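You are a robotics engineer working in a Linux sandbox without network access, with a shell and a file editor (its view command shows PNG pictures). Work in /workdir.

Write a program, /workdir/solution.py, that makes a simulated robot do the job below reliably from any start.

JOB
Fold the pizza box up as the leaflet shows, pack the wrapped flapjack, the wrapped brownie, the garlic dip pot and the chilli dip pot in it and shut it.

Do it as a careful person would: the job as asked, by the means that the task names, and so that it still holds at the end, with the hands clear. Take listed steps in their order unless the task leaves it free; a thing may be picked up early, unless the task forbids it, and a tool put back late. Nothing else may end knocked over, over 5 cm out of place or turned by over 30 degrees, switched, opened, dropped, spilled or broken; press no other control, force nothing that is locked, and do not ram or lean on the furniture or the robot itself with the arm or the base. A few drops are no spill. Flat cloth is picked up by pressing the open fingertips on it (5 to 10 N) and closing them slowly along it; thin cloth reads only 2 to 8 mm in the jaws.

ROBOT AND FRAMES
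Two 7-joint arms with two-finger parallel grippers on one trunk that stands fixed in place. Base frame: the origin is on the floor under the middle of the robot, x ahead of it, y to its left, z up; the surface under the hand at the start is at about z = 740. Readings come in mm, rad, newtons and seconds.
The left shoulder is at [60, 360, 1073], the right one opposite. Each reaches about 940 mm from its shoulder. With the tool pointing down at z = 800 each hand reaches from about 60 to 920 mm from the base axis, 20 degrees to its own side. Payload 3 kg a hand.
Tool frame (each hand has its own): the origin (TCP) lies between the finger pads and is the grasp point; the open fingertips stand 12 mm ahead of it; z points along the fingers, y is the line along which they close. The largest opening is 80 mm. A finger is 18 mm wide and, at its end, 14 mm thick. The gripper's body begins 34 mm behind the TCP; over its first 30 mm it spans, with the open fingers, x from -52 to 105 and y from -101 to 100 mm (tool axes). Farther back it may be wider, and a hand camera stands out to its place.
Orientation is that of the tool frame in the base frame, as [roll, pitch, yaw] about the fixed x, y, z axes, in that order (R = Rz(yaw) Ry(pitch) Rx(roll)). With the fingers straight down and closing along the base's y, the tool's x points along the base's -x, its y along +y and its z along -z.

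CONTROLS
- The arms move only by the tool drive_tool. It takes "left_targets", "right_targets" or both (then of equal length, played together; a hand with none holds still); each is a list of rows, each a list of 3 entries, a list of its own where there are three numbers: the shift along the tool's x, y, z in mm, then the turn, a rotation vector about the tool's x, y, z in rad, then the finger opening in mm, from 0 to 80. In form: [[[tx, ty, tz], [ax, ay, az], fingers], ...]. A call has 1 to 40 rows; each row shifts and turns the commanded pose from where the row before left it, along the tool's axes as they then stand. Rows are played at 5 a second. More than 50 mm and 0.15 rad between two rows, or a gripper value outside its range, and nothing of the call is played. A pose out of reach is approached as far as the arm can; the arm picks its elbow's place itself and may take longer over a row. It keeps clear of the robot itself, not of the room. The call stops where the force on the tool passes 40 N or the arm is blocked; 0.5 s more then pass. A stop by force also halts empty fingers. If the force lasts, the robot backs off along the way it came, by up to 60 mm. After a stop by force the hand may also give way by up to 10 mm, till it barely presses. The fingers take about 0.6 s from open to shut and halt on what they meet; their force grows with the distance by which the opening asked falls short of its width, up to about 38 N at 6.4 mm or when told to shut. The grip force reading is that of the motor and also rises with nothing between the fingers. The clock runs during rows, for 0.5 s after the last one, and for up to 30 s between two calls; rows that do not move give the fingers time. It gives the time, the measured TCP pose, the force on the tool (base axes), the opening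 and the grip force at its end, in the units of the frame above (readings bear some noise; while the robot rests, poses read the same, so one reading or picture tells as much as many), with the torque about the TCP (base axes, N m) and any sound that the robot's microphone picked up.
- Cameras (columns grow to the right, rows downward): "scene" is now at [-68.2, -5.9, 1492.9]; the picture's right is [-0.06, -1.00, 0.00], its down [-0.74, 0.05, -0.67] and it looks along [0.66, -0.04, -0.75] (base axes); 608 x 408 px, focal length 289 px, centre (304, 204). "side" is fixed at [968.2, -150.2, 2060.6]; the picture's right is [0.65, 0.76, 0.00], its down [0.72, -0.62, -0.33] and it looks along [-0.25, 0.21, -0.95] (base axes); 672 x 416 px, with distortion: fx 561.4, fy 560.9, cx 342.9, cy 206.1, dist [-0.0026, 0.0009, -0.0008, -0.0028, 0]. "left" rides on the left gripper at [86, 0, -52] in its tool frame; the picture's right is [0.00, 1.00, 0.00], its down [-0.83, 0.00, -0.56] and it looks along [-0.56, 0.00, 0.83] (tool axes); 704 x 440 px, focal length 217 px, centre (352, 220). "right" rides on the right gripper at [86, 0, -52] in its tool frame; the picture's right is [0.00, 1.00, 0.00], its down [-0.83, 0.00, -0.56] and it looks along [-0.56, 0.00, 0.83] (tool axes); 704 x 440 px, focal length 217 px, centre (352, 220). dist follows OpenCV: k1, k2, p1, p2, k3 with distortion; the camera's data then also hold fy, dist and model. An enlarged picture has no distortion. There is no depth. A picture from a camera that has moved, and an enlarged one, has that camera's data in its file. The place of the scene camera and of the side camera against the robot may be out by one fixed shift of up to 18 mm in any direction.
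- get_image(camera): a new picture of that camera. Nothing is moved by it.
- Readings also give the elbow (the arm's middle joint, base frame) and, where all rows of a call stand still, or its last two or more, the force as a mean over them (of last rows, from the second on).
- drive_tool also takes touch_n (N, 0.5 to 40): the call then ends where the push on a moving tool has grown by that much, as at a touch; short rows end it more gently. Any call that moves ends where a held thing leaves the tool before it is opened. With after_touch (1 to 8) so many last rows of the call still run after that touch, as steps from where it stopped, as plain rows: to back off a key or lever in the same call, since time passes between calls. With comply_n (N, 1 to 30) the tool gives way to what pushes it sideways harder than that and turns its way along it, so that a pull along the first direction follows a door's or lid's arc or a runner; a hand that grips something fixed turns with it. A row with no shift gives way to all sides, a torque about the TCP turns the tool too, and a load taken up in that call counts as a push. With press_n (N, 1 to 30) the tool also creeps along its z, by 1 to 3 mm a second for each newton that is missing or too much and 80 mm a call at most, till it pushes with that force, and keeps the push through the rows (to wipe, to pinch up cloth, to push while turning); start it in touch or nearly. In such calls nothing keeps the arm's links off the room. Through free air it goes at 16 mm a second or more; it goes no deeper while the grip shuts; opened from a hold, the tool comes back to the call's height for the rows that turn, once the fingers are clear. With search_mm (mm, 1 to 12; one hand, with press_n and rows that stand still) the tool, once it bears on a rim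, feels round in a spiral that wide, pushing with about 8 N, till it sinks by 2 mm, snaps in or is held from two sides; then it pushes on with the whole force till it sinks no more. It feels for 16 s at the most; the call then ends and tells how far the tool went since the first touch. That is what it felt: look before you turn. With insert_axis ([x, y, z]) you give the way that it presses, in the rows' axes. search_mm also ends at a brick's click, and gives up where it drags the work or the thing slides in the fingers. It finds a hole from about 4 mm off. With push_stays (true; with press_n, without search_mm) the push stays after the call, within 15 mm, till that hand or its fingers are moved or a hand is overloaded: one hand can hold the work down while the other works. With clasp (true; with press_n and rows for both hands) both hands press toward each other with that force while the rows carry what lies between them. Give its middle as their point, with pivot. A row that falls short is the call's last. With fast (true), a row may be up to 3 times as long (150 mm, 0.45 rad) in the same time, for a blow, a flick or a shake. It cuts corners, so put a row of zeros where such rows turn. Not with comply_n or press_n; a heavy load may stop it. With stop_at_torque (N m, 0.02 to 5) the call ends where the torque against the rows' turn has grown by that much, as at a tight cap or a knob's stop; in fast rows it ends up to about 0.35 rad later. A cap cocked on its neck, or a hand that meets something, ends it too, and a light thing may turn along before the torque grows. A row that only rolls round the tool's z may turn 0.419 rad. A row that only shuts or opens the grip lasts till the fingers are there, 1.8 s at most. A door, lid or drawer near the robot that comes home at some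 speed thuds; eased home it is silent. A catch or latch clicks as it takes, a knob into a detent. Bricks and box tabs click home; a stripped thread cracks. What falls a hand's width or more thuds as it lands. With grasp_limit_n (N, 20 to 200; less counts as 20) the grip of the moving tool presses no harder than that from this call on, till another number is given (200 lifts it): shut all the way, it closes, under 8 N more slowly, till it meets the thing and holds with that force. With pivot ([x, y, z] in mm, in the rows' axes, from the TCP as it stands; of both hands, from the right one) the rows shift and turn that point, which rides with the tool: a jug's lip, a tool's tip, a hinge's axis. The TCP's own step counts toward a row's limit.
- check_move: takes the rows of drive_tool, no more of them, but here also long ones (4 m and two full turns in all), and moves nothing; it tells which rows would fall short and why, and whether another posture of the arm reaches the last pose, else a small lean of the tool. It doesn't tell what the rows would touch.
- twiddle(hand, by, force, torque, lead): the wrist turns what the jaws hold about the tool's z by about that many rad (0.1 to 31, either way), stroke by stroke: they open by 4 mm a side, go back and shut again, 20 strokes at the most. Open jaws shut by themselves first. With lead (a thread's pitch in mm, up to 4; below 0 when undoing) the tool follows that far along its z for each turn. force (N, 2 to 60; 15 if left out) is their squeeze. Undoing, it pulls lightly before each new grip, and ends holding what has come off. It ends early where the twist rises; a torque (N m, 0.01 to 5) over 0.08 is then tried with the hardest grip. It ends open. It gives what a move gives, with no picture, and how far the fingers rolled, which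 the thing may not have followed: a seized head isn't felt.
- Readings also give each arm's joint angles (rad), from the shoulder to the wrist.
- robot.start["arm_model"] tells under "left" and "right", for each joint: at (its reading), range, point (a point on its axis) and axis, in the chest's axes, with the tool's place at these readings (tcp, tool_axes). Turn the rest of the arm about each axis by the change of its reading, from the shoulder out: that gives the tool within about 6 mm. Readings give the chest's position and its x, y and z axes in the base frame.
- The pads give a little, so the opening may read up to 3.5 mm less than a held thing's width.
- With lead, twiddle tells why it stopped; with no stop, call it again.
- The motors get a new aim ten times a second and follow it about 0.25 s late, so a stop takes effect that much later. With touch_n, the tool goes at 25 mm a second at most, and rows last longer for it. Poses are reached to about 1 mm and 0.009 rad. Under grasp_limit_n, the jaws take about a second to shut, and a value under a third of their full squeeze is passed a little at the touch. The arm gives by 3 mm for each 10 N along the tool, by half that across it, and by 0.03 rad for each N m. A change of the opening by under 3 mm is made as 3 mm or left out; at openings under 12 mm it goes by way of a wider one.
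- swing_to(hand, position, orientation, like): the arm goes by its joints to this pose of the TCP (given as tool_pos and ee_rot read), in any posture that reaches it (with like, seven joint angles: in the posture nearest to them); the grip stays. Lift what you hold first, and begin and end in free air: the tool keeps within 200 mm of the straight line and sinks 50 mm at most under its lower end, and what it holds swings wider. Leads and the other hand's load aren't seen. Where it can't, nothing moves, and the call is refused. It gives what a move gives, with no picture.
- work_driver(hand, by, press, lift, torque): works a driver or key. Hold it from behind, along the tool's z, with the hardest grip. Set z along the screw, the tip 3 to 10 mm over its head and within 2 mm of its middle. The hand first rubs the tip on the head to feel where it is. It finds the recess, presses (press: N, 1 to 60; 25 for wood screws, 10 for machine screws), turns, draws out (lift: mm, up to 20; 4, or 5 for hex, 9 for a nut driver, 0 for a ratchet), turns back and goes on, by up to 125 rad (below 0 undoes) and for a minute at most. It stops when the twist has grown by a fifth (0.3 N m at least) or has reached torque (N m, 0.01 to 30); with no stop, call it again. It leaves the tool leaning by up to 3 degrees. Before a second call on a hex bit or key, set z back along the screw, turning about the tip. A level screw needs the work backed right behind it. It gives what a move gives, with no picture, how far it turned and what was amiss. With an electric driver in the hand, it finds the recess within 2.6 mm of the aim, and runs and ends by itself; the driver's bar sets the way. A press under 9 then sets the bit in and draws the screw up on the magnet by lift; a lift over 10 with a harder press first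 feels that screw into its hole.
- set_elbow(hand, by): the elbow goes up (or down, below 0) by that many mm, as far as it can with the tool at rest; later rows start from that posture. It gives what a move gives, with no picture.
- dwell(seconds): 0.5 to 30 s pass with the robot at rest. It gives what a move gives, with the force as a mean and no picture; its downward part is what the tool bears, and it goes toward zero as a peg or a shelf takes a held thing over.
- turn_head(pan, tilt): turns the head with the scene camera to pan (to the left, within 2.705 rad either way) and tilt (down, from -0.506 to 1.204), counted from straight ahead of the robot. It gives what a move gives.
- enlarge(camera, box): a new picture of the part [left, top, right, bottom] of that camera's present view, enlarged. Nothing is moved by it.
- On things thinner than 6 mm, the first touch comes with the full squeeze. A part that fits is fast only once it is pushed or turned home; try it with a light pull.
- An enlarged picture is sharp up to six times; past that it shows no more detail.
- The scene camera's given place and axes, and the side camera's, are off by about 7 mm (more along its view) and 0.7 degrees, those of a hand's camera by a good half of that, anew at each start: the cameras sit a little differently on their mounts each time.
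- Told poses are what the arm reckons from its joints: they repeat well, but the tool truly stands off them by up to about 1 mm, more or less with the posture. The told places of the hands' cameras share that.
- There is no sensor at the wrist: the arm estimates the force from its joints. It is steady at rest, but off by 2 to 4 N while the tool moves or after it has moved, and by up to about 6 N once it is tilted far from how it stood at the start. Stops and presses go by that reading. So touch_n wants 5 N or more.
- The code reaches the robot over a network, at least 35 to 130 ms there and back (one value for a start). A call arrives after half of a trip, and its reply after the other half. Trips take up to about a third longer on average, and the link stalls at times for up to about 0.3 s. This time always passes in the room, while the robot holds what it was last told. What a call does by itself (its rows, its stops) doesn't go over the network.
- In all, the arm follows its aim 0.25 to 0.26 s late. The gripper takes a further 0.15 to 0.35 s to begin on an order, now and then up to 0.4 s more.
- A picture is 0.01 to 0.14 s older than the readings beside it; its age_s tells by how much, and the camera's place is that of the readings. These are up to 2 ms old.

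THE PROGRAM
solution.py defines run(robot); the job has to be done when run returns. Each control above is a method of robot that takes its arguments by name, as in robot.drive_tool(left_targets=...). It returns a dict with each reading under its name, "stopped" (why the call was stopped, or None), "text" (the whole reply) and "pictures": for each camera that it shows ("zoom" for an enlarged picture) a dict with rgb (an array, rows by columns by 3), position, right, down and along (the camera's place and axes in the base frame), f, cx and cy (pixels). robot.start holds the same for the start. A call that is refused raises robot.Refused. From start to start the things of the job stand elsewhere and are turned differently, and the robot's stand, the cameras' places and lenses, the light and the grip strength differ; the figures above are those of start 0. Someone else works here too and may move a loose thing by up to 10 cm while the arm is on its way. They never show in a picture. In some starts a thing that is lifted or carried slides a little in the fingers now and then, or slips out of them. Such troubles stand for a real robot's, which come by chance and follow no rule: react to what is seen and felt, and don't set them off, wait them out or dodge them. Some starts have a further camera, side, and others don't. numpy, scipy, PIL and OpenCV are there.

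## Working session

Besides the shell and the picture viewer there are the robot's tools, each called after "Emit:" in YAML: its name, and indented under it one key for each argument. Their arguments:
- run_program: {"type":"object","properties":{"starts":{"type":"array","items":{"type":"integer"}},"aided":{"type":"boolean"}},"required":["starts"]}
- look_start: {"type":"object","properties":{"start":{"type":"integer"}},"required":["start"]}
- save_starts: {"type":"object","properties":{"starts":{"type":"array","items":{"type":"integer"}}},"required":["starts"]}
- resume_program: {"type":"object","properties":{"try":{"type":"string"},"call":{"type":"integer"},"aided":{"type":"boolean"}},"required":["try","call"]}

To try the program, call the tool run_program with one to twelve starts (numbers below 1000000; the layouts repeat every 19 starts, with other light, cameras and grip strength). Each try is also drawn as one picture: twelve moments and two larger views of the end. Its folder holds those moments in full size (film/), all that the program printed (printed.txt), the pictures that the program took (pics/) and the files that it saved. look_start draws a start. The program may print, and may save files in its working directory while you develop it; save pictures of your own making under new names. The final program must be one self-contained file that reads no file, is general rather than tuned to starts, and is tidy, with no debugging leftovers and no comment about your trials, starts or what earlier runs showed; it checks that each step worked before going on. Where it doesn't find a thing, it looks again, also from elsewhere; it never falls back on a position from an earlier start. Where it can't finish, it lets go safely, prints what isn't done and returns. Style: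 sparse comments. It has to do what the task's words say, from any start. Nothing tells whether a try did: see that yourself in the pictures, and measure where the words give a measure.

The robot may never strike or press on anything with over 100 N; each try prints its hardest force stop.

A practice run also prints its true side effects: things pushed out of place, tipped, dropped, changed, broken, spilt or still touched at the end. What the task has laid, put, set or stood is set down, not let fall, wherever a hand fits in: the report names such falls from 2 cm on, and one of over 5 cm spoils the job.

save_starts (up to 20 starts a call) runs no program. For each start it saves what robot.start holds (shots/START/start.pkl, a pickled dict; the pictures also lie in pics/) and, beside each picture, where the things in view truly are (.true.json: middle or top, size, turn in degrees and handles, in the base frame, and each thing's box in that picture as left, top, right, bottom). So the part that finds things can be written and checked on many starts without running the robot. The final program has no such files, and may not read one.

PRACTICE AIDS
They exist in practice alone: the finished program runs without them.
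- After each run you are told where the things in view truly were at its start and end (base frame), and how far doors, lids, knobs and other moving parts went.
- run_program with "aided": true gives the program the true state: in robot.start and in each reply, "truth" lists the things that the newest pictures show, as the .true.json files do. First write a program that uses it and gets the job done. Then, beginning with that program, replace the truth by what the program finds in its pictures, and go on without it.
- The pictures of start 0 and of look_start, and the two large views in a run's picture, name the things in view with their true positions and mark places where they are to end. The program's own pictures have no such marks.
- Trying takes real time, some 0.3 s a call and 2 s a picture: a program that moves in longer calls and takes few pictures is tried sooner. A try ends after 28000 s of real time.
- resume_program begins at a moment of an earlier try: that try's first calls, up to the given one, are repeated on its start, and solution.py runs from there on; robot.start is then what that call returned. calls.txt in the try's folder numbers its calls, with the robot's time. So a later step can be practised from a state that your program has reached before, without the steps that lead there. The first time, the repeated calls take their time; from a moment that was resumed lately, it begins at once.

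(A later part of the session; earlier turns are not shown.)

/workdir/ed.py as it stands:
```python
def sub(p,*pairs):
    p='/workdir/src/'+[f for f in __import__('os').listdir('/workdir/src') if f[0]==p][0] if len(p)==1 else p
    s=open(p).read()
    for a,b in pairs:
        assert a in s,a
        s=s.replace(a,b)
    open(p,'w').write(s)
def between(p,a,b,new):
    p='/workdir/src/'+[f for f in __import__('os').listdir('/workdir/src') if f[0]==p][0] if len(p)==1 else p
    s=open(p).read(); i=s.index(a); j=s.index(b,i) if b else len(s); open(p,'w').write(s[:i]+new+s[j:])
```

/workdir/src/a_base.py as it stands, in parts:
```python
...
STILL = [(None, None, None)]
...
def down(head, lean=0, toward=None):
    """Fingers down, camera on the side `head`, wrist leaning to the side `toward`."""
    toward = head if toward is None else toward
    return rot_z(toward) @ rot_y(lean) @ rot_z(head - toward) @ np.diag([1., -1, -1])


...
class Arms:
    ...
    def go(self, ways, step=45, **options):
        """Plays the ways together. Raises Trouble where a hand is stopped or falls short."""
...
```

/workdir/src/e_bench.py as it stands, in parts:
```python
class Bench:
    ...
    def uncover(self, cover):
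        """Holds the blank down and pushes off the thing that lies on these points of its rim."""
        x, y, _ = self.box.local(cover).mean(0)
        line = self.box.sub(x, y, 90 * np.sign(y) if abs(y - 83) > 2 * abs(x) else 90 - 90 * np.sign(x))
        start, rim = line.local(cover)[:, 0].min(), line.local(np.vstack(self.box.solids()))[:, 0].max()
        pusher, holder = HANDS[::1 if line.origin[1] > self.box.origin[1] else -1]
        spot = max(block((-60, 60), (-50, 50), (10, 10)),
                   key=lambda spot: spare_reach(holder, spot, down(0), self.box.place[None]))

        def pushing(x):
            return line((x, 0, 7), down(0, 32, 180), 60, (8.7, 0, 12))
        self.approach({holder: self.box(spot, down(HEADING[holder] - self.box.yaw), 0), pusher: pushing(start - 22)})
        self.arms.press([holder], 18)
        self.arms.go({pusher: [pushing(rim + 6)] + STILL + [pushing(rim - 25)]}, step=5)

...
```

Emit:
run_program:
  starts: [0,10,11]
  aided: true

```text
start 0: the program ran to its end; ended at 164 s after 111 calls; force stops 3, the hardest at 120 N; side effects: staff tee on the floor; staff tee was pushed out of place; pizza box inner is still touched; picture: runs/064_start0/film.png
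truly, at the start (base frame, mm): pizza box middle [676.0, 190.0, 741.0], turned -6.0 degrees; wrapped flapjack middle [617.0, -159.0, 761.0], turned -167.0 degrees; pizza box inside top [676.0, 192.0, 743.0], turned -6.0 degrees; wrapped brownie middle [634.0, -234.0, 763.0], turned -167.0 degrees; garlic dip pot middle [640.0, -71.0, 765.0], turned -167.0 degrees; chilli dip pot middle [558.0, -89.0, 765.0], turned -167.0 degrees; green board middle [616.0, -158.0, 745.0], turned -167.0 degrees; pizza box left side middle [566.0, 202.0, 741.0], turned to 0.0 degrees (shut 90.0, open 0.0); pizza box left back ear middle [578.0, 317.0, 741.0], turned to 0.0 degrees (shut 90.0, open 0.0); pizza box inner wall middle [659.0, 30.0, 741.0], turned to 0.0 degrees (shut 90.0, open 0.0); pizza box left front ear middle [553.0, 85.0, 741.0], turned to -0.0 degrees (shut 90.0, open 0.0); pizza box back wall middle [688.0, 306.0, 742.0], turned to 0.2 degrees (shut 90.0, open 0.0); pizza box wall top middle [661.0, 52.0, 741.0], turned to 0.0 degrees (shut 90.0, open 0.0); pizza box front wall middle [664.0, 75.0, 741.0], turned to -0.0 degrees (shut 90.0, open 0.0); pizza box left lid wing middle [599.0, 430.0, 743.0], turned to -0.0 degrees (shut 90.0, open 0.0); pizza box right side middle [787.0, 179.0, 741.0], turned to 0.0 degrees (shut 90.0, open 0.0)
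truly, at the end (base frame, mm): pizza box middle [92.0, 172.0, 299.0], turned 141.0 degrees; wrapped flapjack middle [617.0, -159.0, 761.0], turned -167.0 degrees; pizza box inside top [93.0, 171.0, 297.0], turned 141.0 degrees; wrapped brownie middle [634.0, -234.0, 763.0], turned -167.0 degrees; garlic dip pot middle [640.0, -71.0, 765.0], turned -167.0 degrees; chilli dip pot middle [558.0, -89.0, 765.0], turned -167.0 degrees; green board middle [616.0, -158.0, 745.0], turned -167.0 degrees
truly, parts that move: pizza box left side turns from 90 (shut) to 0 (open) degrees: 0 at the start, 0 to 0.3 on the way, -0 at the end; pizza box left back ear turns from 90 (shut) to 0 (open) degrees: 0 at the start, 0 to 0.3 on the way, 0.3 at the end; pizza box inner wall turns from 90 (shut) to 0 (open) degrees: 0 at the start, 0 to 0 on the way, -0 at the end; pizza box left front ear turns from 90 (shut) to 0 (open) degrees: -0 at the start, -0 to 0.7 on the way, 0.7 at the end; pizza box back wall turns from 90 (shut) to 0 (open) degrees: 0.2 at the start, -0 to 0.2 on the way, -0 at the end; pizza box wall top turns from 90 (shut) to 0 (open) degrees: 0 at the start, 0 to 0 on the way, -0 at the end; pizza box front wall turns from 90 (shut) to 0 (open) degrees: -0 at the start, -0 to 0.6 on the way, 0.3 at the end; pizza box left lid wing turns from 90 (shut) to 0 (open) degrees: -0 at the start, -0 to 1.3 on the way, 1.3 at the end
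Cannot find the box.
Not done: first side eased, second side eased, first side up, second side up, back ears in, front ears in, fro

start 10: the program ran to its end; ended at 85 s after 60 calls; force stops 0; side effects: none; picture: runs/064_start10/film.png
truly, at the start (base frame, mm): pizza box middle [668.0, 189.0, 741.0], turned -5.0 degrees; wrapped flapjack middle [629.0, -197.0, 761.0], turned 132.0 degrees; pizza box inside top [668.0, 191.0, 743.0], turned -5.0 degrees; wrapped brownie middle [572.0, -248.0, 763.0], turned 132.0 degrees; garlic dip pot middle [717.0, -174.0, 765.0], turned 132.0 degrees; chilli dip pot middle [661.0, -111.0, 765.0], turned 132.0 degrees; green board middle [630.0, -196.0, 745.0], turned 132.0 degrees; pizza box left side middle [558.0, 198.0, 741.0], turned to 0.0 degrees (shut 90.0, open 0.0); pizza box left front ear middle [548.0, 81.0, 741.0], turned to 0.0 degrees (shut 90.0, open 0.0); pizza box left back ear middle [568.0, 314.0, 741.0], turned to 0.0 degrees (shut 90.0, open 0.0); small flame crown middle [565.0, -410.0, 757.0], turned -90.0 degrees; burner cap middle [645.0, -410.0, 748.0], turned -90.0 degrees; pizza box front wall middle [658.0, 73.0, 741.0], turned to -0.0 degrees (shut 90.0, open 0.0); pizza box back wall middle [678.0, 305.0, 741.0], turned to 0.0 degrees (shut 90.0, open 0.0); pizza box wall top middle [657.0, 50.0, 741.0], turned to 0.0 degrees (shut 90.0, open 0.0); pizza box inner wall middle [655.0, 28.0, 741.0], turned to 0.0 degrees (shut 90.0, open 0.0)
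truly, at the end (base frame, mm): pizza box middle [575.0, 192.0, 742.0], turned 87.0 degrees; wrapped flapjack middle [629.0, -197.0, 761.0], turned 132.0 degrees; pizza box inside top [573.0, 192.0, 743.0], turned 87.0 degrees; wrapped brownie middle [572.0, -248.0, 763.0], turned 132.0 degrees; garlic dip pot middle [717.0, -174.0, 765.0], turned 132.0 degrees; chilli dip pot middle [661.0, -111.0, 765.0], turned 132.0 degrees; pizza box right side middle [580.0, 302.0, 745.0], turned to 10.8 degrees (shut 90.0, open 0.0); pizza box left side middle [570.0, 81.0, 742.0], turned to 1.3 degrees (shut 90.0, open 0.0); pizza box right back ear middle [465.0, 307.0, 745.0], turned to 0.0 degrees (shut 90.0, open 0.0); pizza box left front ear middle [687.0, 75.0, 742.0], turned to 0.2 degrees (shut 90.0, open 0.0); pizza box left back ear middle [455.0, 86.0, 742.0], turned to 0.1 degrees (shut 90.0, open 0.0); pizza box right front ear middle [697.0, 297.0, 745.0], turned to 0.4 degrees (shut 90.0, open 0.0); pizza box back wall middle [459.0, 197.0, 742.0], turned to 0.0 degrees (shut 90.0, open 0.0); pizza box front wall middle [691.0, 186.0, 742.0], turned to 1.2 degrees (shut 90.0, open 0.0); pizza box wall top middle [714.0, 185.0, 742.0], turned to -0.0 degrees (shut 90.0, open 0.0); pizza box inner wall middle [736.0, 184.0, 743.0], turned to -0.0 degrees (shut 90.0, open 0.0)
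truly, parts that move: pizza box left side turns from 90 (shut) to 0 (open) degrees: 0 at the start, 0 to 3.6 on the way, 1.3 at the end; pizza box left front ear turns from 90 (shut) to 0 (open) degrees: 0 at the start, 0 to 0.2 on the way, 0.2 at the end; pizza box left back ear turns from 90 (shut) to 0 (open) degrees: 0 at the start, 0 to 0.1 on the way, 0.1 at the end; pizza box front wall turns from 90 (shut) to 0 (open) degrees: -0 at the start, -0 to 2 on the way, 1.2 at the end; pizza box back wall turns from 90 (shut) to 0 (open) degrees: 0 at the start, 0 to 9 on the way, 0 at the end; pizza box wall top turns from 90 (shut) to 0 (open) degrees: 0 at the start, 0 to 0 on the way, -0 at the end; pizza box inner wall turns from 90 (shut) to 0 (open) degrees: 0 at the start, 0 to 0 on the way, -0 at the end; pizza box left lid wing turns from 90 (shut) to 0 (open) degrees: 0 at the start, 0 to 0.1 on the way, 0.1 at the end

start 11: the program ran to its end; ended at 106 s after 74 calls; force stops 1, the hardest at 40 N; side effects: none; picture: runs/064_start11/film.png
truly, at the start (base frame, mm): pizza box middle [623.0, 152.0, 741.0], turned -11.0 degrees; wrapped flapjack middle [496.0, -184.0, 761.0], turned -83.0 degrees; pizza box inside top [624.0, 154.0, 743.0], turned -11.0 degrees; wrapped brownie middle [572.0, -175.0, 763.0], turned -83.0 degrees; garlic dip pot middle [410.0, -152.0, 765.0], turned -83.0 degrees; chilli dip pot middle [420.0, -235.0, 765.0], turned -83.0 degrees; green board middle [495.0, -184.0, 745.0], turned -83.0 degrees; pizza box left side middle [514.0, 174.0, 741.0], turned to 0.0 degrees (shut 90.0, open 0.0); pizza box left front ear middle [492.0, 59.0, 741.0], turned to 0.0 degrees (shut 90.0, open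 0.0); pizza box front wall middle [601.0, 38.0, 741.0], turned to -0.0 degrees (shut 90.0, open 0.0); pizza box wall top middle [596.0, 16.0, 741.0], turned to 0.0 degrees (shut 90.0, open 0.0); pizza box left back ear middle [537.0, 287.0, 741.0], turned to 0.0 degrees (shut 90.0, open 0.0); pizza box inner wall middle [592.0, -6.0, 741.0], turned to 0.0 degrees (shut 90.0, open 0.0); pizza box back wall middle [646.0, 266.0, 741.0], turned to 0.0 degrees (shut 90.0, open 0.0); pizza box right side middle [732.0, 130.0, 741.0], turned to 0.0 degrees (shut 90.0, open 0.0); pizza box right front ear middle [709.0, 15.0, 741.0], turned to 0.0 degrees (shut 90.0, open 0.0)
truly, at the end (base frame, mm): pizza box middle [563.0, 169.0, 742.0], turned 88.0 degrees; wrapped flapjack middle [496.0, -184.0, 761.0], turned -83.0 degrees; pizza box inside top [561.0, 169.0, 743.0], turned 88.0 degrees; wrapped brownie middle [572.0, -175.0, 763.0], turned -83.0 degrees; garlic dip pot middle [410.0, -152.0, 765.0], turned -83.0 degrees; chilli dip pot middle [420.0, -235.0, 765.0], turned -83.0 degrees; pizza box right side middle [566.0, 280.0, 745.0], turned to 11.3 degrees (shut 90.0, open 0.0); pizza box left side middle [559.0, 58.0, 742.0], turned to 1.4 degrees (shut 90.0, open 0.0); pizza box right back ear middle [450.0, 283.0, 745.0], turned to 0.0 degrees (shut 90.0, open 0.0); pizza box left front ear middle [677.0, 55.0, 742.0], turned to 0.0 degrees (shut 90.0, open 0.0); pizza box right front ear middle [683.0, 276.0, 745.0], turned to 0.2 degrees (shut 90.0, open 0.0); pizza box left back ear middle [444.0, 61.0, 742.0], turned to 0.2 degrees (shut 90.0, open 0.0); pizza box back wall middle [446.0, 172.0, 741.0], turned to -0.0 degrees (shut 90.0, open 0.0);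 pizza box front wall middle [679.0, 166.0, 742.0], turned to 1.2 degrees (shut 90.0, open 0.0); pizza box wall top middle [702.0, 165.0, 742.0], turned to -0.0 degrees (shut 90.0, open 0.0); pizza box inner wall middle [724.0, 165.0, 743.0], turned to 0.0 degrees (shut 90.0, open 0.0)
truly, parts that move: pizza box left side turns from 90 (shut) to 0 (open) degrees: 0 at the start, 0 to 3.9 on the way, 1.4 at the end; pizza box left front ear turns from 90 (shut) to 0 (open) degrees: 0 at the start, 0 to 0 on the way, 0 at the end; pizza box front wall turns from 90 (shut) to 0 (open) degrees: -0 at the start, -0 to 1.9 on the way, 1.2 at the end; pizza box wall top turns from 90 (shut) to 0 (open) degrees: 0 at the start, 0 to 0.1 on the way, -0 at the end; pizza box left back ear turns from 90 (shut) to 0 (open) degrees: 0 at the start, 0 to 0.2 on the way, 0.2 at the end; pizza box inner wall turns from 90 (shut) to 0 (open) degrees: 0 at the start, 0 to 0 on the way, 0 at the end; pizza box back wall turns from 90 (shut) to 0 (open) degrees: 0 at the start, 0 to 9.3 on the way, -0 at the end; pizza box right side turns from 90 (shut) to 0 (open) degrees: 0 at the start, 0 to 33 on the way, 11.3 at the end
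moving the box: stopped in row 11 (right hand): the force on the tool passed its limit at 40 N (the readings a
```

```bash
cd /workdir && ./S 064; W=170 ./R 064_start0 'calibrate' 'uncover'
```

```text
--- runs/064_start0
 == calibrate [675.9 190.1 -6.] err [-0.1 0.1 0.] [0.9, 0.89, 0.89, 0.96, 1.0, 0.91] {'scene': array([4.7, -11.4, 10.4, 1.3, 0.4, 0.1]), 'left': array([-1. , -3.8, -0.4, 
 == glance @14 err [-0.1 0.1 0.] [0.83] 
[19 28] uncover:862<start:1296 l[-22 314 8]F[0 -1 5]o60 STOP stopped in row 5 (left hand): the force on the tool passed its limit at 71 N (the readings are from ['stopped
 ## uncover raised Trouble stopped in row 5 (left hand): the force on the tool passed its limit at 71 N (the readings are from after the stop); the commanded pose is now 
 == calibrate [679.4 195.4 -6.] err [-0.6 -0.6 0.] [0.89, 0.88, 0.89, 0.99, 1.0, 1.0] {'scene': array([4. , -18.6, 18.9, 1.6, 0.7, 0.3]), 'left': array([-1.1, -3.4, -0.4,
 == glance @35 err [-0.6 -0.6 0.] [0.8] 
[39 59] uncover:862<start:1296 l[-29 306 8]F[0 0 7]o60 STOP stopped in row 4 (left hand): the force on the tool passed its limit at 81 N (the readings are from ['stopped 
 ## uncover raised Trouble stopped in row 4 (left hand): the force on the tool passed its limit at 81 N (the readings are from after the stop); the commanded pose is now 
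 == calibrate [682.9 199.2 -5.9] err [-0.1 0.2 0.1] [0.9, 0.88, 0.89, 0.97, 1.0, 0.99] {'scene': array([4.8, -24.4, 27.4, 1.9, 1.1, 0.5]), 'left': array([-1.2, -3.8, 0.1,
 == glance @55 err [-0.1 0.2 0.1] [0.8] 
[60 92] uncover:862<start:1296 l[-29 305 9]F[0 0 5]o60 STOP stopped in row 5 (left hand): the force on the tool passed its limit at 120 N (the readings are from ['stopped
 ## uncover raised Trouble stopped in row 5 (left hand): the force on the tool passed its limit at 120 N (the readings are from after the stop); the commanded pose is now
 == food @65 wrapped flapjack [618.4 -159.5 750. 15.] err [1.4 -0.5 2.] [0.57, 0.95]
 == food @66 wrapped brownie [634.3 -238.1 750. 15.] err [0.3 -4.1 2.] [0.97]
 == food @67 garlic dip pot [640. -72.5 750. 0.] err [0. -1.5 -13.] [0.9]
 == food @68 chilli dip pot [560. -92.5 750. 0.] err [2. -3.5 -13.] [0.94]
 == survey @73 [686. 202.1 -5.8] err [-0. 0.1 0.2] [1.0] 
#### first side eased @73 t=109.4
 == move to [590 190 85] margin [-243.1] -> [36.] edge 344.0
 == glance @76 err [-0. 0.1 0.2] [0.95] 
 == survey @85 [628.3 147.6 66.2] err [1.3 -0.4 0.2] [0.87, 0.87] 
 == move to [590 190 85] margin [-12.] -> [36.] edge 344.0
 == glance @88 err [1.3 -0.4 0.2] [0.88] 
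[93 148] travel:196<survey:763 l[138 33 251]F[1 2 2]o0g30 r[-142 8 249]F[0 1 1]o0g29 ['heard: thud'] box=[92 172 299 142 125]
 ## survey raised Lost the box
PRINT Cannot find the box.
PRINT Not done: first side eased, second side eased, first side up, second side up, back ears in, front ears in, front wall eased, front wall up, front wall rolled over, 
END 163.6 cpu 10 {'box': array([92., 172., 299., 141., 125.]), 'wrapped flapjack': array([617., -159., 761., -167., 0.]), 'wrapped brownie': array([634., -234., 763., -16
--- runs/064_start10
 == calibrate [668.2 189.4 -4.8] err [0.2 0.4 0.2] [1.0, 0.99, 1.0, 0.97, 1.0, 1.0] {'scene': array([16. , 8.8, -13.4, 0.7, -0.5, -0.1]), 'left': array([-0.7, -2.8, 6. , 
 == food @12 wrapped flapjack [629.5 -195. 750. -45.] err [0.5 2. 3.] [0.94]
 == food @13 wrapped brownie [573. -248. 750. -45.] err [1. -0. 3.] [0.96]
 == food @14 garlic dip pot [717.5 -172.5 750. 0.] err [0.5 1.5 48.] [0.92]
 == food @15 chilli dip pot [662.5 -110. 750. 0.] err [1.5 1. 48.] [0.95]
 == survey @19 [668.4 189.2 -4.8] err [0.4 0.2 0.2] [1.0] 
#### first side eased @19 t=19.3
 == move to [570 190 90] margin [-239.1] -> [38.9] edge 296.0
 == glance @22 err [0.4 0.2 0.2] [0.96] 
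 == survey @30 [591.7 172.2 66.] err [-0.3 0.2 0.] [0.99] 
 == move to [570 190 90] margin [-8.] -> [38.9] edge 296.0
 == glance @33 err [-0.3 0.2 0.] [0.97] 
 == survey @42 [574.7 191.1 87.5] err [-0.3 0.1 0.5] [0.96] 
 == glance @45 err [-0.3 0.1 0.5] [1.0] 
 == survey @60 [574.8 191.8 87.5] err [-0.2 -0.2 0.5] [0.94] Rs 10/10.8 
#### second side eased @60 t=84.3
END 84.3 cpu 5 {'box': array([575., 192., 742., 87., 0.]), 'wrapped flapjack': array([629., -197., 761., 132., 0.]), 'wrapped brownie': array([572., -248., 763., 132., 0.
--- runs/064_start11
 == calibrate [622.7 152.6 -11.2] err [-0.3 0.6 -0.2] [0.99, 1.0, 1.0, 0.99, 1.0, 1.0] {'scene': array([-2.6, 3.5, -8.8, -0.4, 0.1, -0.6]), 'left': array([0.6, 1. , 1.3, 
 == food @12 wrapped flapjack [497.5 -182.5 750. -90.] err [1.5 1.5 -7.] [0.89]
 == food @13 wrapped brownie [573.2 -174.2 750. -75.] err [1.2 0.8 8.] [0.89]
 == food @14 garlic dip pot [410. -150. 750. 0.] err [0. 2. 83.] [0.93]
 == food @15 chilli dip pot [420. -235. 750. 0.] err [0. 0. 83.] [0.93]
 == survey @19 [622.8 152.4 -11.2] err [-0.2 0.4 -0.2] [1.0] 
#### first side eased @19 t=19.9
 == move to [560 160 90] margin [-264.6] -> [31.] edge 248.0
 == glance @22 err [-0.2 0.4 -0.2] [1.0] 
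 == survey @31 [576.1 123.9 52.7] err [-0.9 0.9 -0.3] [0.12, 0.97] 
 == move to [560 160 90] margin [-20.] -> [31.] edge 244.0
 == glance @34 err [-0.9 0.9 -0.3] [0.96] 
[38 52] lead:828<slide:839 l[79 141 3]F[-1 0 0]o0g30 r[-50 -92 4]F[-1 1 1]o10 STOP stopped in row 11 (right hand): the force on the tool passed its limit at 40 N (the rea
PRINT moving the box: stopped in row 11 (right hand): the force on the tool passed its limit at 40 N (the readings are from after the stop); the commanded pose is now the
 == survey @45 [564.8 149.3 76.6] err [-1.2 0.3 0.6] [0.98] 
 == move to [560 170 90] margin [-8.] -> [31.] edge 244.0
 == glance @48 err [-1.2 0.3 0.6] [0.96] 
 == survey @56 [561. 168.7 88.5] err [-1. 0.7 0.5] [0.96] 
 == glance @59 err [-1. 0.7 0.5] [1.0] 
 == survey @74 [561.6 169.5 88.6] err [-1.4 0.5 0.6] [0.95] Rs 11/11.3 
#### second side eased @74 t=105.8
END 105.8 cpu 6 {'box': array([563., 169., 742., 88., 0.]), 'wrapped flapjack': array([496., -184., 761., -83., 0.]), 'wrapped brownie': array([572., -175., 763., -83., 0
[2 4] travel:196<calibrate:736 l[-70 130 250]F[-1 1 2]o80 r[-71 -150 250]F[-1 2 -1]o80 
[5 10] travel:196<calibrate:736 l[50 130 250]F[-2 0 1]o80 r[50 -151 250]F[-1 1 0]o80 
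[8 14] travel:196<calibrate:736 l[-9 130 250]F[-1 2 1]o80 r[-10 -150 250]F[0 0 -1]o80 
 == calibrate [675.9 190.1 -6.] err [-0.1 0.1 0.] [0.9, 0.89, 0.89, 0.96, 1.0, 0.91] {'scene': array([4.7, -11.4, 10.4, 1.3, 0.4, 0.1]), 'left': array([-1. , -3.8, -0.4, 
[12 19] travel:196<approach:786 l[-26 301 75]F[1 0 1]o60 r[-61 -50 75]F[-2 1 0]o0g30 
 == glance @14 err [-0.1 0.1 0.] [0.83] 
[15 21] travel:196<approach:788 l[-25 301 7]F[-2 -1 16]o60 r[-61 -50 10]F[-1 1 2]o0g29 Fl=4.8
[16 24] press:217<uncover:861 (lF[-2 -1 16]) r[-61 -51 3]F[-4 -2 11]o0g29 
[23 36] travel:196<calibrate:736 l[-206 69 249]F[-1 1 1]o74 r[-176 -209 250]F[0 2 0]o0g29 
[26 43] travel:196<calibrate:736 l[-86 82 249]F[-2 0 2]o74 r[-56 -197 250]F[-2 1 0]o0g29 
[29 47] travel:196<calibrate:736 l[-146 76 249]F[-1 1 1]o74 r[-115 -204 250]F[-1 1 -1]o0g29 
 == calibrate [679.4 195.4 -6.] err [-0.6 -0.6 0.] [0.89, 0.88, 0.89, 0.99, 1.0, 1.0] {'scene': array([4. , -18.6, 18.9, 1.6, 0.7, 0.3]), 'left': array([-1.1, -3.4, -0.4,
[33 52] travel:196<approach:786 l[-32 298 74]F[2 -1 1]o60 r[-60 -50 75]F[-1 1 1]o0g29 
 == glance @35 err [-0.6 -0.6 0.] [0.8] 
[36 54] travel:196<approach:788 l[-31 299 8]F[-2 -1 17]o60 r[-60 -51 10]F[-1 0 2]o0g29 Fl=5.2
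[37 56] press:217<uncover:861 (lF[-1 0 17]) r[-60 -50 3]F[-3 -4 10]o0g29 
[43 69] travel:196<calibrate:736 l[-208 63 250]F[-1 0 1]o74 r[-179 -215 249]F[0 2 0]o0g30 
[46 75] travel:196<calibrate:736 l[-88 76 249]F[-2 1 2]o74 r[-59 -203 250]F[-1 0 1]o0g30 
[49 79] travel:196<calibrate:736 l[-148 69 249]F[0 1 1]o74 r[-119 -209 249]F[0 1 -1]o0g30 
 == calibrate [682.9 199.2 -5.9] err [-0.1 0.2 0.1] [0.9, 0.88, 0.89, 0.97, 1.0, 0.99] {'scene': array([4.8, -24.4, 27.4, 1.9, 1.1, 0.5]), 'left': array([-1.2, -3.8, 0.1,
[53 84] travel:196<approach:786 l[-33 298 74]F[0 -1 2]o60 r[-60 -49 75]F[-1 0 0]o0g30 
 == glance @55 err [-0.1 0.2 0.1] [0.8] 
[56 86] travel:196<approach:788 l[-32 298 8]F[-2 2 18]o60 r[-60 -49 10]F[0 1 1]o0g29 Fl=5.4
[57 89] press:217<uncover:861 (lF[-2 2 18]) r[-60 -49 4]F[-3 -3 10]o0g30 
```

```bash
cd /workdir
python3 - <<'E'
from ed import *
sub('e',("return line((x, 0, 7), down(0, 32, 180), 60, (8.7, 0, 12))","return line((x - 15, 0, 8), down(0, 28, 180), 60, (-8.7, 0, 12))"),
("self.arms.go({pusher: [pushing(rim + 6)] + STILL + [pushing(rim - 25)]}, step=5)","self.arms.go({pusher: [pushing(rim + 6)] + STILL + [pushing(rim - 25)]}, step=3)"))
E
grep -n "def uncover" -A18 src/e_bench.py; ./build dev "until=second side eased"
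```

```text
156:    def uncover(self, cover):
157-        """Holds the blank down and pushes off the thing that lies on these points of its rim."""
158-        x, y, _ = self.box.local(cover).mean(0)
159-        line = self.box.sub(x, y, 90 * np.sign(y) if abs(y - 83) > 2 * abs(x) else 90 - 90 * np.sign(x))
160-        start, rim = line.local(cover)[:, 0].min(), line.local(np.vstack(self.box.solids()))[:, 0].max()
161-        pusher, holder = HANDS[::1 if line.origin[1] > self.box.origin[1] else -1]
162-        spot = max(block((-60, 60), (-50, 50), (10, 10)),
163-                   key=lambda spot: spare_reach(holder, spot, down(0), self.box.place[None]))
164-
165-        def pushing(x):
166-            return line((x - 15, 0, 8), down(0, 28, 180), 60, (-8.7, 0, 12))
167-        self.approach({holder: self.box(spot, down(HEADING[holder] - self.box.yaw), 0), pusher: pushing(start - 22)})
168-        self.arms.press([holder], 18)
169-        self.arms.go({pusher: [pushing(rim + 6)] + STILL + [pushing(rim - 25)]}, step=3)
170-
171-    def find_food(self, name):
172-        """Looks for it with the head, then from above with the right hand."""
173-        corners = self.scene.pixels(block((250, 850), (-420, 380), (TABLE, TABLE)))
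174-        part = np.clip([*corners.min(0), *corners.max(0)], 0, self.scene.size[::-1] * 2).tolist()
```

Emit:
run_program:
  starts: [0]
  aided: true

```text
start 0: the program ran to its end; ended at 152 s after 95 calls; force stops 1, the hardest at 40 N; side effects: pizza box on the floor; staff tee on the floor; staff tee was pushed out of place; picture: runs/065_start0/film.png
truly, at the start (base frame, mm): pizza box middle [676.0, 190.0, 741.0], turned -6.0 degrees; wrapped flapjack middle [617.0, -159.0, 761.0], turned -167.0 degrees; pizza box inside top [676.0, 192.0, 743.0], turned -6.0 degrees; wrapped brownie middle [634.0, -234.0, 763.0], turned -167.0 degrees; garlic dip pot middle [640.0, -71.0, 765.0], turned -167.0 degrees; chilli dip pot middle [558.0, -89.0, 765.0], turned -167.0 degrees; green board middle [616.0, -158.0, 745.0], turned -167.0 degrees; pizza box left side middle [566.0, 202.0, 741.0], turned to 0.0 degrees (shut 90.0, open 0.0); pizza box left back ear middle [578.0, 317.0, 741.0], turned to 0.0 degrees (shut 90.0, open 0.0); pizza box inner wall middle [659.0, 30.0, 741.0], turned to 0.0 degrees (shut 90.0, open 0.0); pizza box left front ear middle [553.0, 85.0, 741.0], turned to -0.0 degrees (shut 90.0, open 0.0); pizza box back wall middle [688.0, 306.0, 742.0], turned to 0.2 degrees (shut 90.0, open 0.0); pizza box wall top middle [661.0, 52.0, 741.0], turned to 0.0 degrees (shut 90.0, open 0.0); pizza box front wall middle [664.0, 75.0, 741.0], turned to -0.0 degrees (shut 90.0, open 0.0); pizza box left lid wing middle [599.0, 430.0, 743.0], turned to -0.0 degrees (shut 90.0, open 0.0); pizza box right side middle [787.0, 179.0, 741.0], turned to 0.0 degrees (shut 90.0, open 0.0)
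truly, at the end (base frame, mm): pizza box middle [-273.0, 351.0, 28.0], turned 82.0 degrees; wrapped flapjack middle [617.0, -159.0, 761.0], turned -167.0 degrees; pizza box inside top [-272.0, 350.0, 27.0], turned 82.0 degrees; wrapped brownie middle [634.0, -234.0, 763.0], turned -167.0 degrees; garlic dip pot middle [640.0, -71.0, 765.0], turned -167.0 degrees; chilli dip pot middle [558.0, -89.0, 765.0], turned -167.0 degrees; green board middle [616.0, -158.0, 745.0], turned -167.0 degrees
truly, parts that move: pizza box left side turns from 90 (shut) to 0 (open) degrees: 0 at the start, 0 to 0.1 on the way, 0.1 at the end; pizza box left back ear turns from 90 (shut) to 0 (open) degrees: 0 at the start, 0 to 0 on the way, 0 at the end; pizza box inner wall turns from 90 (shut) to 0 (open) degrees: 0 at the start, 0 to 0 on the way, -0 at the end; pizza box left front ear turns from 90 (shut) to 0 (open) degrees: -0 at the start, -0 to 0.2 on the way, 0.2 at the end; pizza box back wall turns from 90 (shut) to 0 (open) degrees: 0.2 at the start, -3.2 to 0.2 on the way, -3.2 at the end; pizza box wall top turns from 90 (shut) to 0 (open) degrees: 0 at the start, 0 to 0 on the way, 0 at the end; pizza box front wall turns from 90 (shut) to 0 (open) degrees: -0 at the start, -0 to -0 on the way, 0 at the end; pizza box left lid wing turns from 90 (shut) to 0 (open) degrees: -0 at the start, -0 to -0 on the way, -0 at the end
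moving the box: stopped in row 39 (right hand): the force on the tool passed its limit at 40 N (the readings a
Cannot find the box.
Not done: first side eased, second side eased, first side up, second side up, back ears in, front ears in, fro
```

```bash
cd /workdir && W=170 ./R 065 'calibrate' '####' | cut -c1-170; ./S 065 | tail -12
```

```text
[2 4] travel:196<calibrate:736 l[-70 130 250]F[-1 1 2]o80 r[-70 -150 250]F[-1 2 -1]o80 
[5 10] travel:196<calibrate:736 l[50 130 250]F[-2 0 1]o80 r[50 -151 250]F[-1 0 0]o80 
[8 14] travel:196<calibrate:736 l[-10 130 250]F[-1 2 2]o80 r[-11 -151 250]F[0 0 -1]o80 
 == calibrate [675.9 190.1 -6.] err [-0.1 0.1 0.] [0.91, 0.89, 0.89, 0.95, 1.0, 0.91] {'scene': array([4.7, -11.1, 10.9, 1.3, 0.4, 0.1]), 'left': array([-1. , -3.7, -0.4,
[12 19] travel:196<approach:786 l[-27 301 74]F[1 0 2]o60 r[-60 -50 75]F[-1 1 0]o0g30 
 == glance @14 err [-0.1 0.1 0.] [0.83] 
[15 21] travel:196<approach:788 l[-27 301 12]F[1 -1 2]o60 r[-60 -50 10]F[-1 1 1]o0g29 
[16 24] press:217<uncover:861 r[-60 -50 3]F[-2 0 9]o0g29 
[17 25] press:223<uncover:861 r[-60 -50 3]F[-5 -3 16]o0g29 
[18 31] uncover:862<start:1296 l[-27 317 11]F[-1 -2 1]o60 (rF[-4 -2 16]) 
 == uncover 116 [-72.5 330.4 0.] [39.7 357.6 0.]
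[20 37] travel:196<calibrate:736 l[-204 69 249]F[-2 0 1]o60 r[-175 -210 250]F[0 1 0]o0g29 
[23 43] travel:196<calibrate:736 l[-85 82 250]F[-2 0 2]o60 r[-55 -198 250]F[-2 1 -1]o0g29 
[26 47] travel:196<calibrate:736 l[-145 76 249]F[-1 1 1]o60 r[-116 -204 250]F[-1 1 0]o0g29 
 == calibrate [676.2 190.5 -5.9] err [0.2 -0.5 0.1] [0.93, 0.94, 0.94, 0.97, 1.0, 1.0] {'scene': array([4. , -2.5, -0.9, 0.8, -0.1, -0.1]), 'left': array([-0.9, -3.6, -0.
[30 52] travel:196<approach:786 l[-40 308 74]F[1 0 2]o60 r[-60 -50 75]F[-1 1 1]o0g30 
 == glance @32 err [0.2 -0.5 0.1] [0.85] 
[33 54] travel:196<approach:788 l[-39 308 11]F[1 0 3]o60 r[-60 -51 10]F[-1 0 2]o0g29 
[34 56] press:217<uncover:861 r[-60 -50 4]F[-2 -3 8]o0g30 
[35 58] press:223<uncover:861 r[-60 -50 4]F[-3 -5 15]o0g30 
[36 59] press:223<uncover:861 r[-60 -50 4]F[-5 -5 19]o0g29 
[37 65] uncover:862<start:1296 l[-40 316 11]F[2 1 2]o60 (rF[-5 -5 20]) box=[677 192 741 -6 0]
 == uncover 54 [-64.5 336.9 0.] [-12.3 355.5 0.]
[39 71] travel:196<calibrate:736 l[-205 68 250]F[-2 0 1]o60 r[-176 -210 250]F[0 1 0]o0g30 
[42 77] travel:196<calibrate:736 l[-85 81 250]F[-2 0 2]o60 r[-56 -199 250]F[-1 1 1]o0g30 
[45 81] travel:196<calibrate:736 l[-144 74 249]F[-1 2 0]o60 r[-116 -204 250]F[0 1 0]o0g29 
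 == calibrate [677. 191.4 -5.9] err [0. 0.4 0.1] [0.94, 0.94, 0.94, 0.97, 1.0, 0.99] {'scene': array([4.2, -1. , -3.3, 0.7, -0.1, -0.1]), 'left': array([-0.8, -3.6, -0.2,
[49 86] travel:196<approach:786 l[-40 306 74]F[0 -1 3]o60 r[-60 -50 76]F[-1 0 0]o0g29 
 == glance @51 err [0. 0.4 0.1] [0.86] 
[52 88] travel:196<approach:788 l[-39 307 12]F[-1 -1 2]o60 r[-60 -51 10]F[-1 1 1]o0g30 
[53 90] press:217<uncover:861 r[-60 -51 4]F[-3 -2 8]o0g30 
[54 92] press:223<uncover:861 r[-59 -50 3]F[-4 -4 15]o0g30 
[55 93] press:223<uncover:861 r[-59 -50 3]F[-5 -4 18]o0g30 
[56 99] uncover:862<start:1296 l[-39 317 12]F[-1 1 2]o60 (rF[-5 -4 17]) 
 == uncover 54 [-65.2 336. 0.] [-13.1 356.3 0.]
[58 104] travel:196<find_food:870 l[-286 352 249]F[-2 1 2]o60 r[-165 -330 270]F[-1 1 0]o0g30 
 == food @59 wrapped flapjack [618.4 -159.5 750. 15.] err [1.4 -0.5 2.] [0.5, 0.95]
 == food @60 wrapped brownie [635.4 -232.6 750. 15.] err [1.4 1.4 2.] [0.97]
 == food @61 garlic dip pot [640. -70. 750. 0.] err [0. 1. -13.] [0.88]
 == food @62 chilli dip pot [560. -90. 750. 0.] err [2. -1. -13.] [0.92]
[63 110] travel:196<survey:763 l[-121 128 249]F[-3 1 1]o60 r[-92 -151 250]F[-2 1 0]o0g29 
[64 113] untwist:207<survey:765 l[-121 128 250]F[-2 0 2]o60 [0.4 -0. -0.3 2.3 -0. 0.9 -1.5] 
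 == survey @67 [678.4 191.9 -5.8] err [0.4 -0.1 0.2] [1.0] 
#### first side eased @67 t=113.1
 == food @62 chilli dip pot [560. -90. 750. 0.] err [2. -1. -13.] [0.92]
 == survey @67 [678.4 191.9 -5.8] err [0.4 -0.1 0.2] [1.0] 
#### first side eased @67 t=113.1
 == move to [580 200 85] margin [-243.2] -> [39.4] edge 348.0
 == glance @70 err [0.4 -0.1 0.2] [0.96] 
[75 132] lead:828<slide:839 l[-244 103 3]F[-4 -2 8]o0g30 r[-71 -112 3]F[-2 0 3]o0 STOP stopped in row 39 (right hand): the force on the tool passed its limit at 40 N (the
PRINT moving the box: stopped in row 39 (right hand): the force on the tool passed its limit at 40 N (the readings are from after the stop); the commanded pose is now the
[78 138] travel:196<survey:763 l[125 65 250]F[0 3 2]o0g30 r[-124 -66 250]F[1 1 0]o0 ['heard: thud, thud'] box=[-273 350 28 82 174]
 ## survey raised Lost the box
PRINT Cannot find the box.
PRINT Not done: first side eased, second side eased, first side up, second side up, back ears in, front ears in, front wall eased, front wall up, front wall rolled over, 
END 151.9 cpu 9 {'box': array([-273., 351., 28., 82., 173.]), 'wrapped flapjack': array([617., -159., 761., -167., 0.]), 'wrapped brownie': array([634., -234., 763., -167
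```

```bash
cd /workdir; wc -l src/*; ls
```

```text
  234 src/a_base.py
   71 src/b_model.py
  254 src/c_sight.py
  134 src/d_plan.py
  203 src/e_bench.py
  423 src/f_job.py
 1319 total
F2
L
L2
R
S
build
dev.py
e1.py
e10.py
e11.py
e12.py
e13.py
e2.py
e3.py
e4.py
e5.py
e6.py
e7.py
e8.py
e9.py
ed.py
fake.py
fake2.py
feas.py
geom.py
gl.py
head.py
jc.py
keep_051.py
kin.py
lay.py
lay2.py
lay3.py
lib0.py
lib1.py
mk.sh
mont.py
ops1.py
ops2.py
ops3.py
ops4.py
ops5.py
ov.py
over.py
pics
rect.py
rectify.py
runs
shots
solution.py
src
start0
stat.py
summ.py
t1.py
t2.py
t3.py
t4.py
t5.py
t6.py
thumb.py
tm.py
topmap.py
v
vv.py
x1.py
x2.py
x3.py
```

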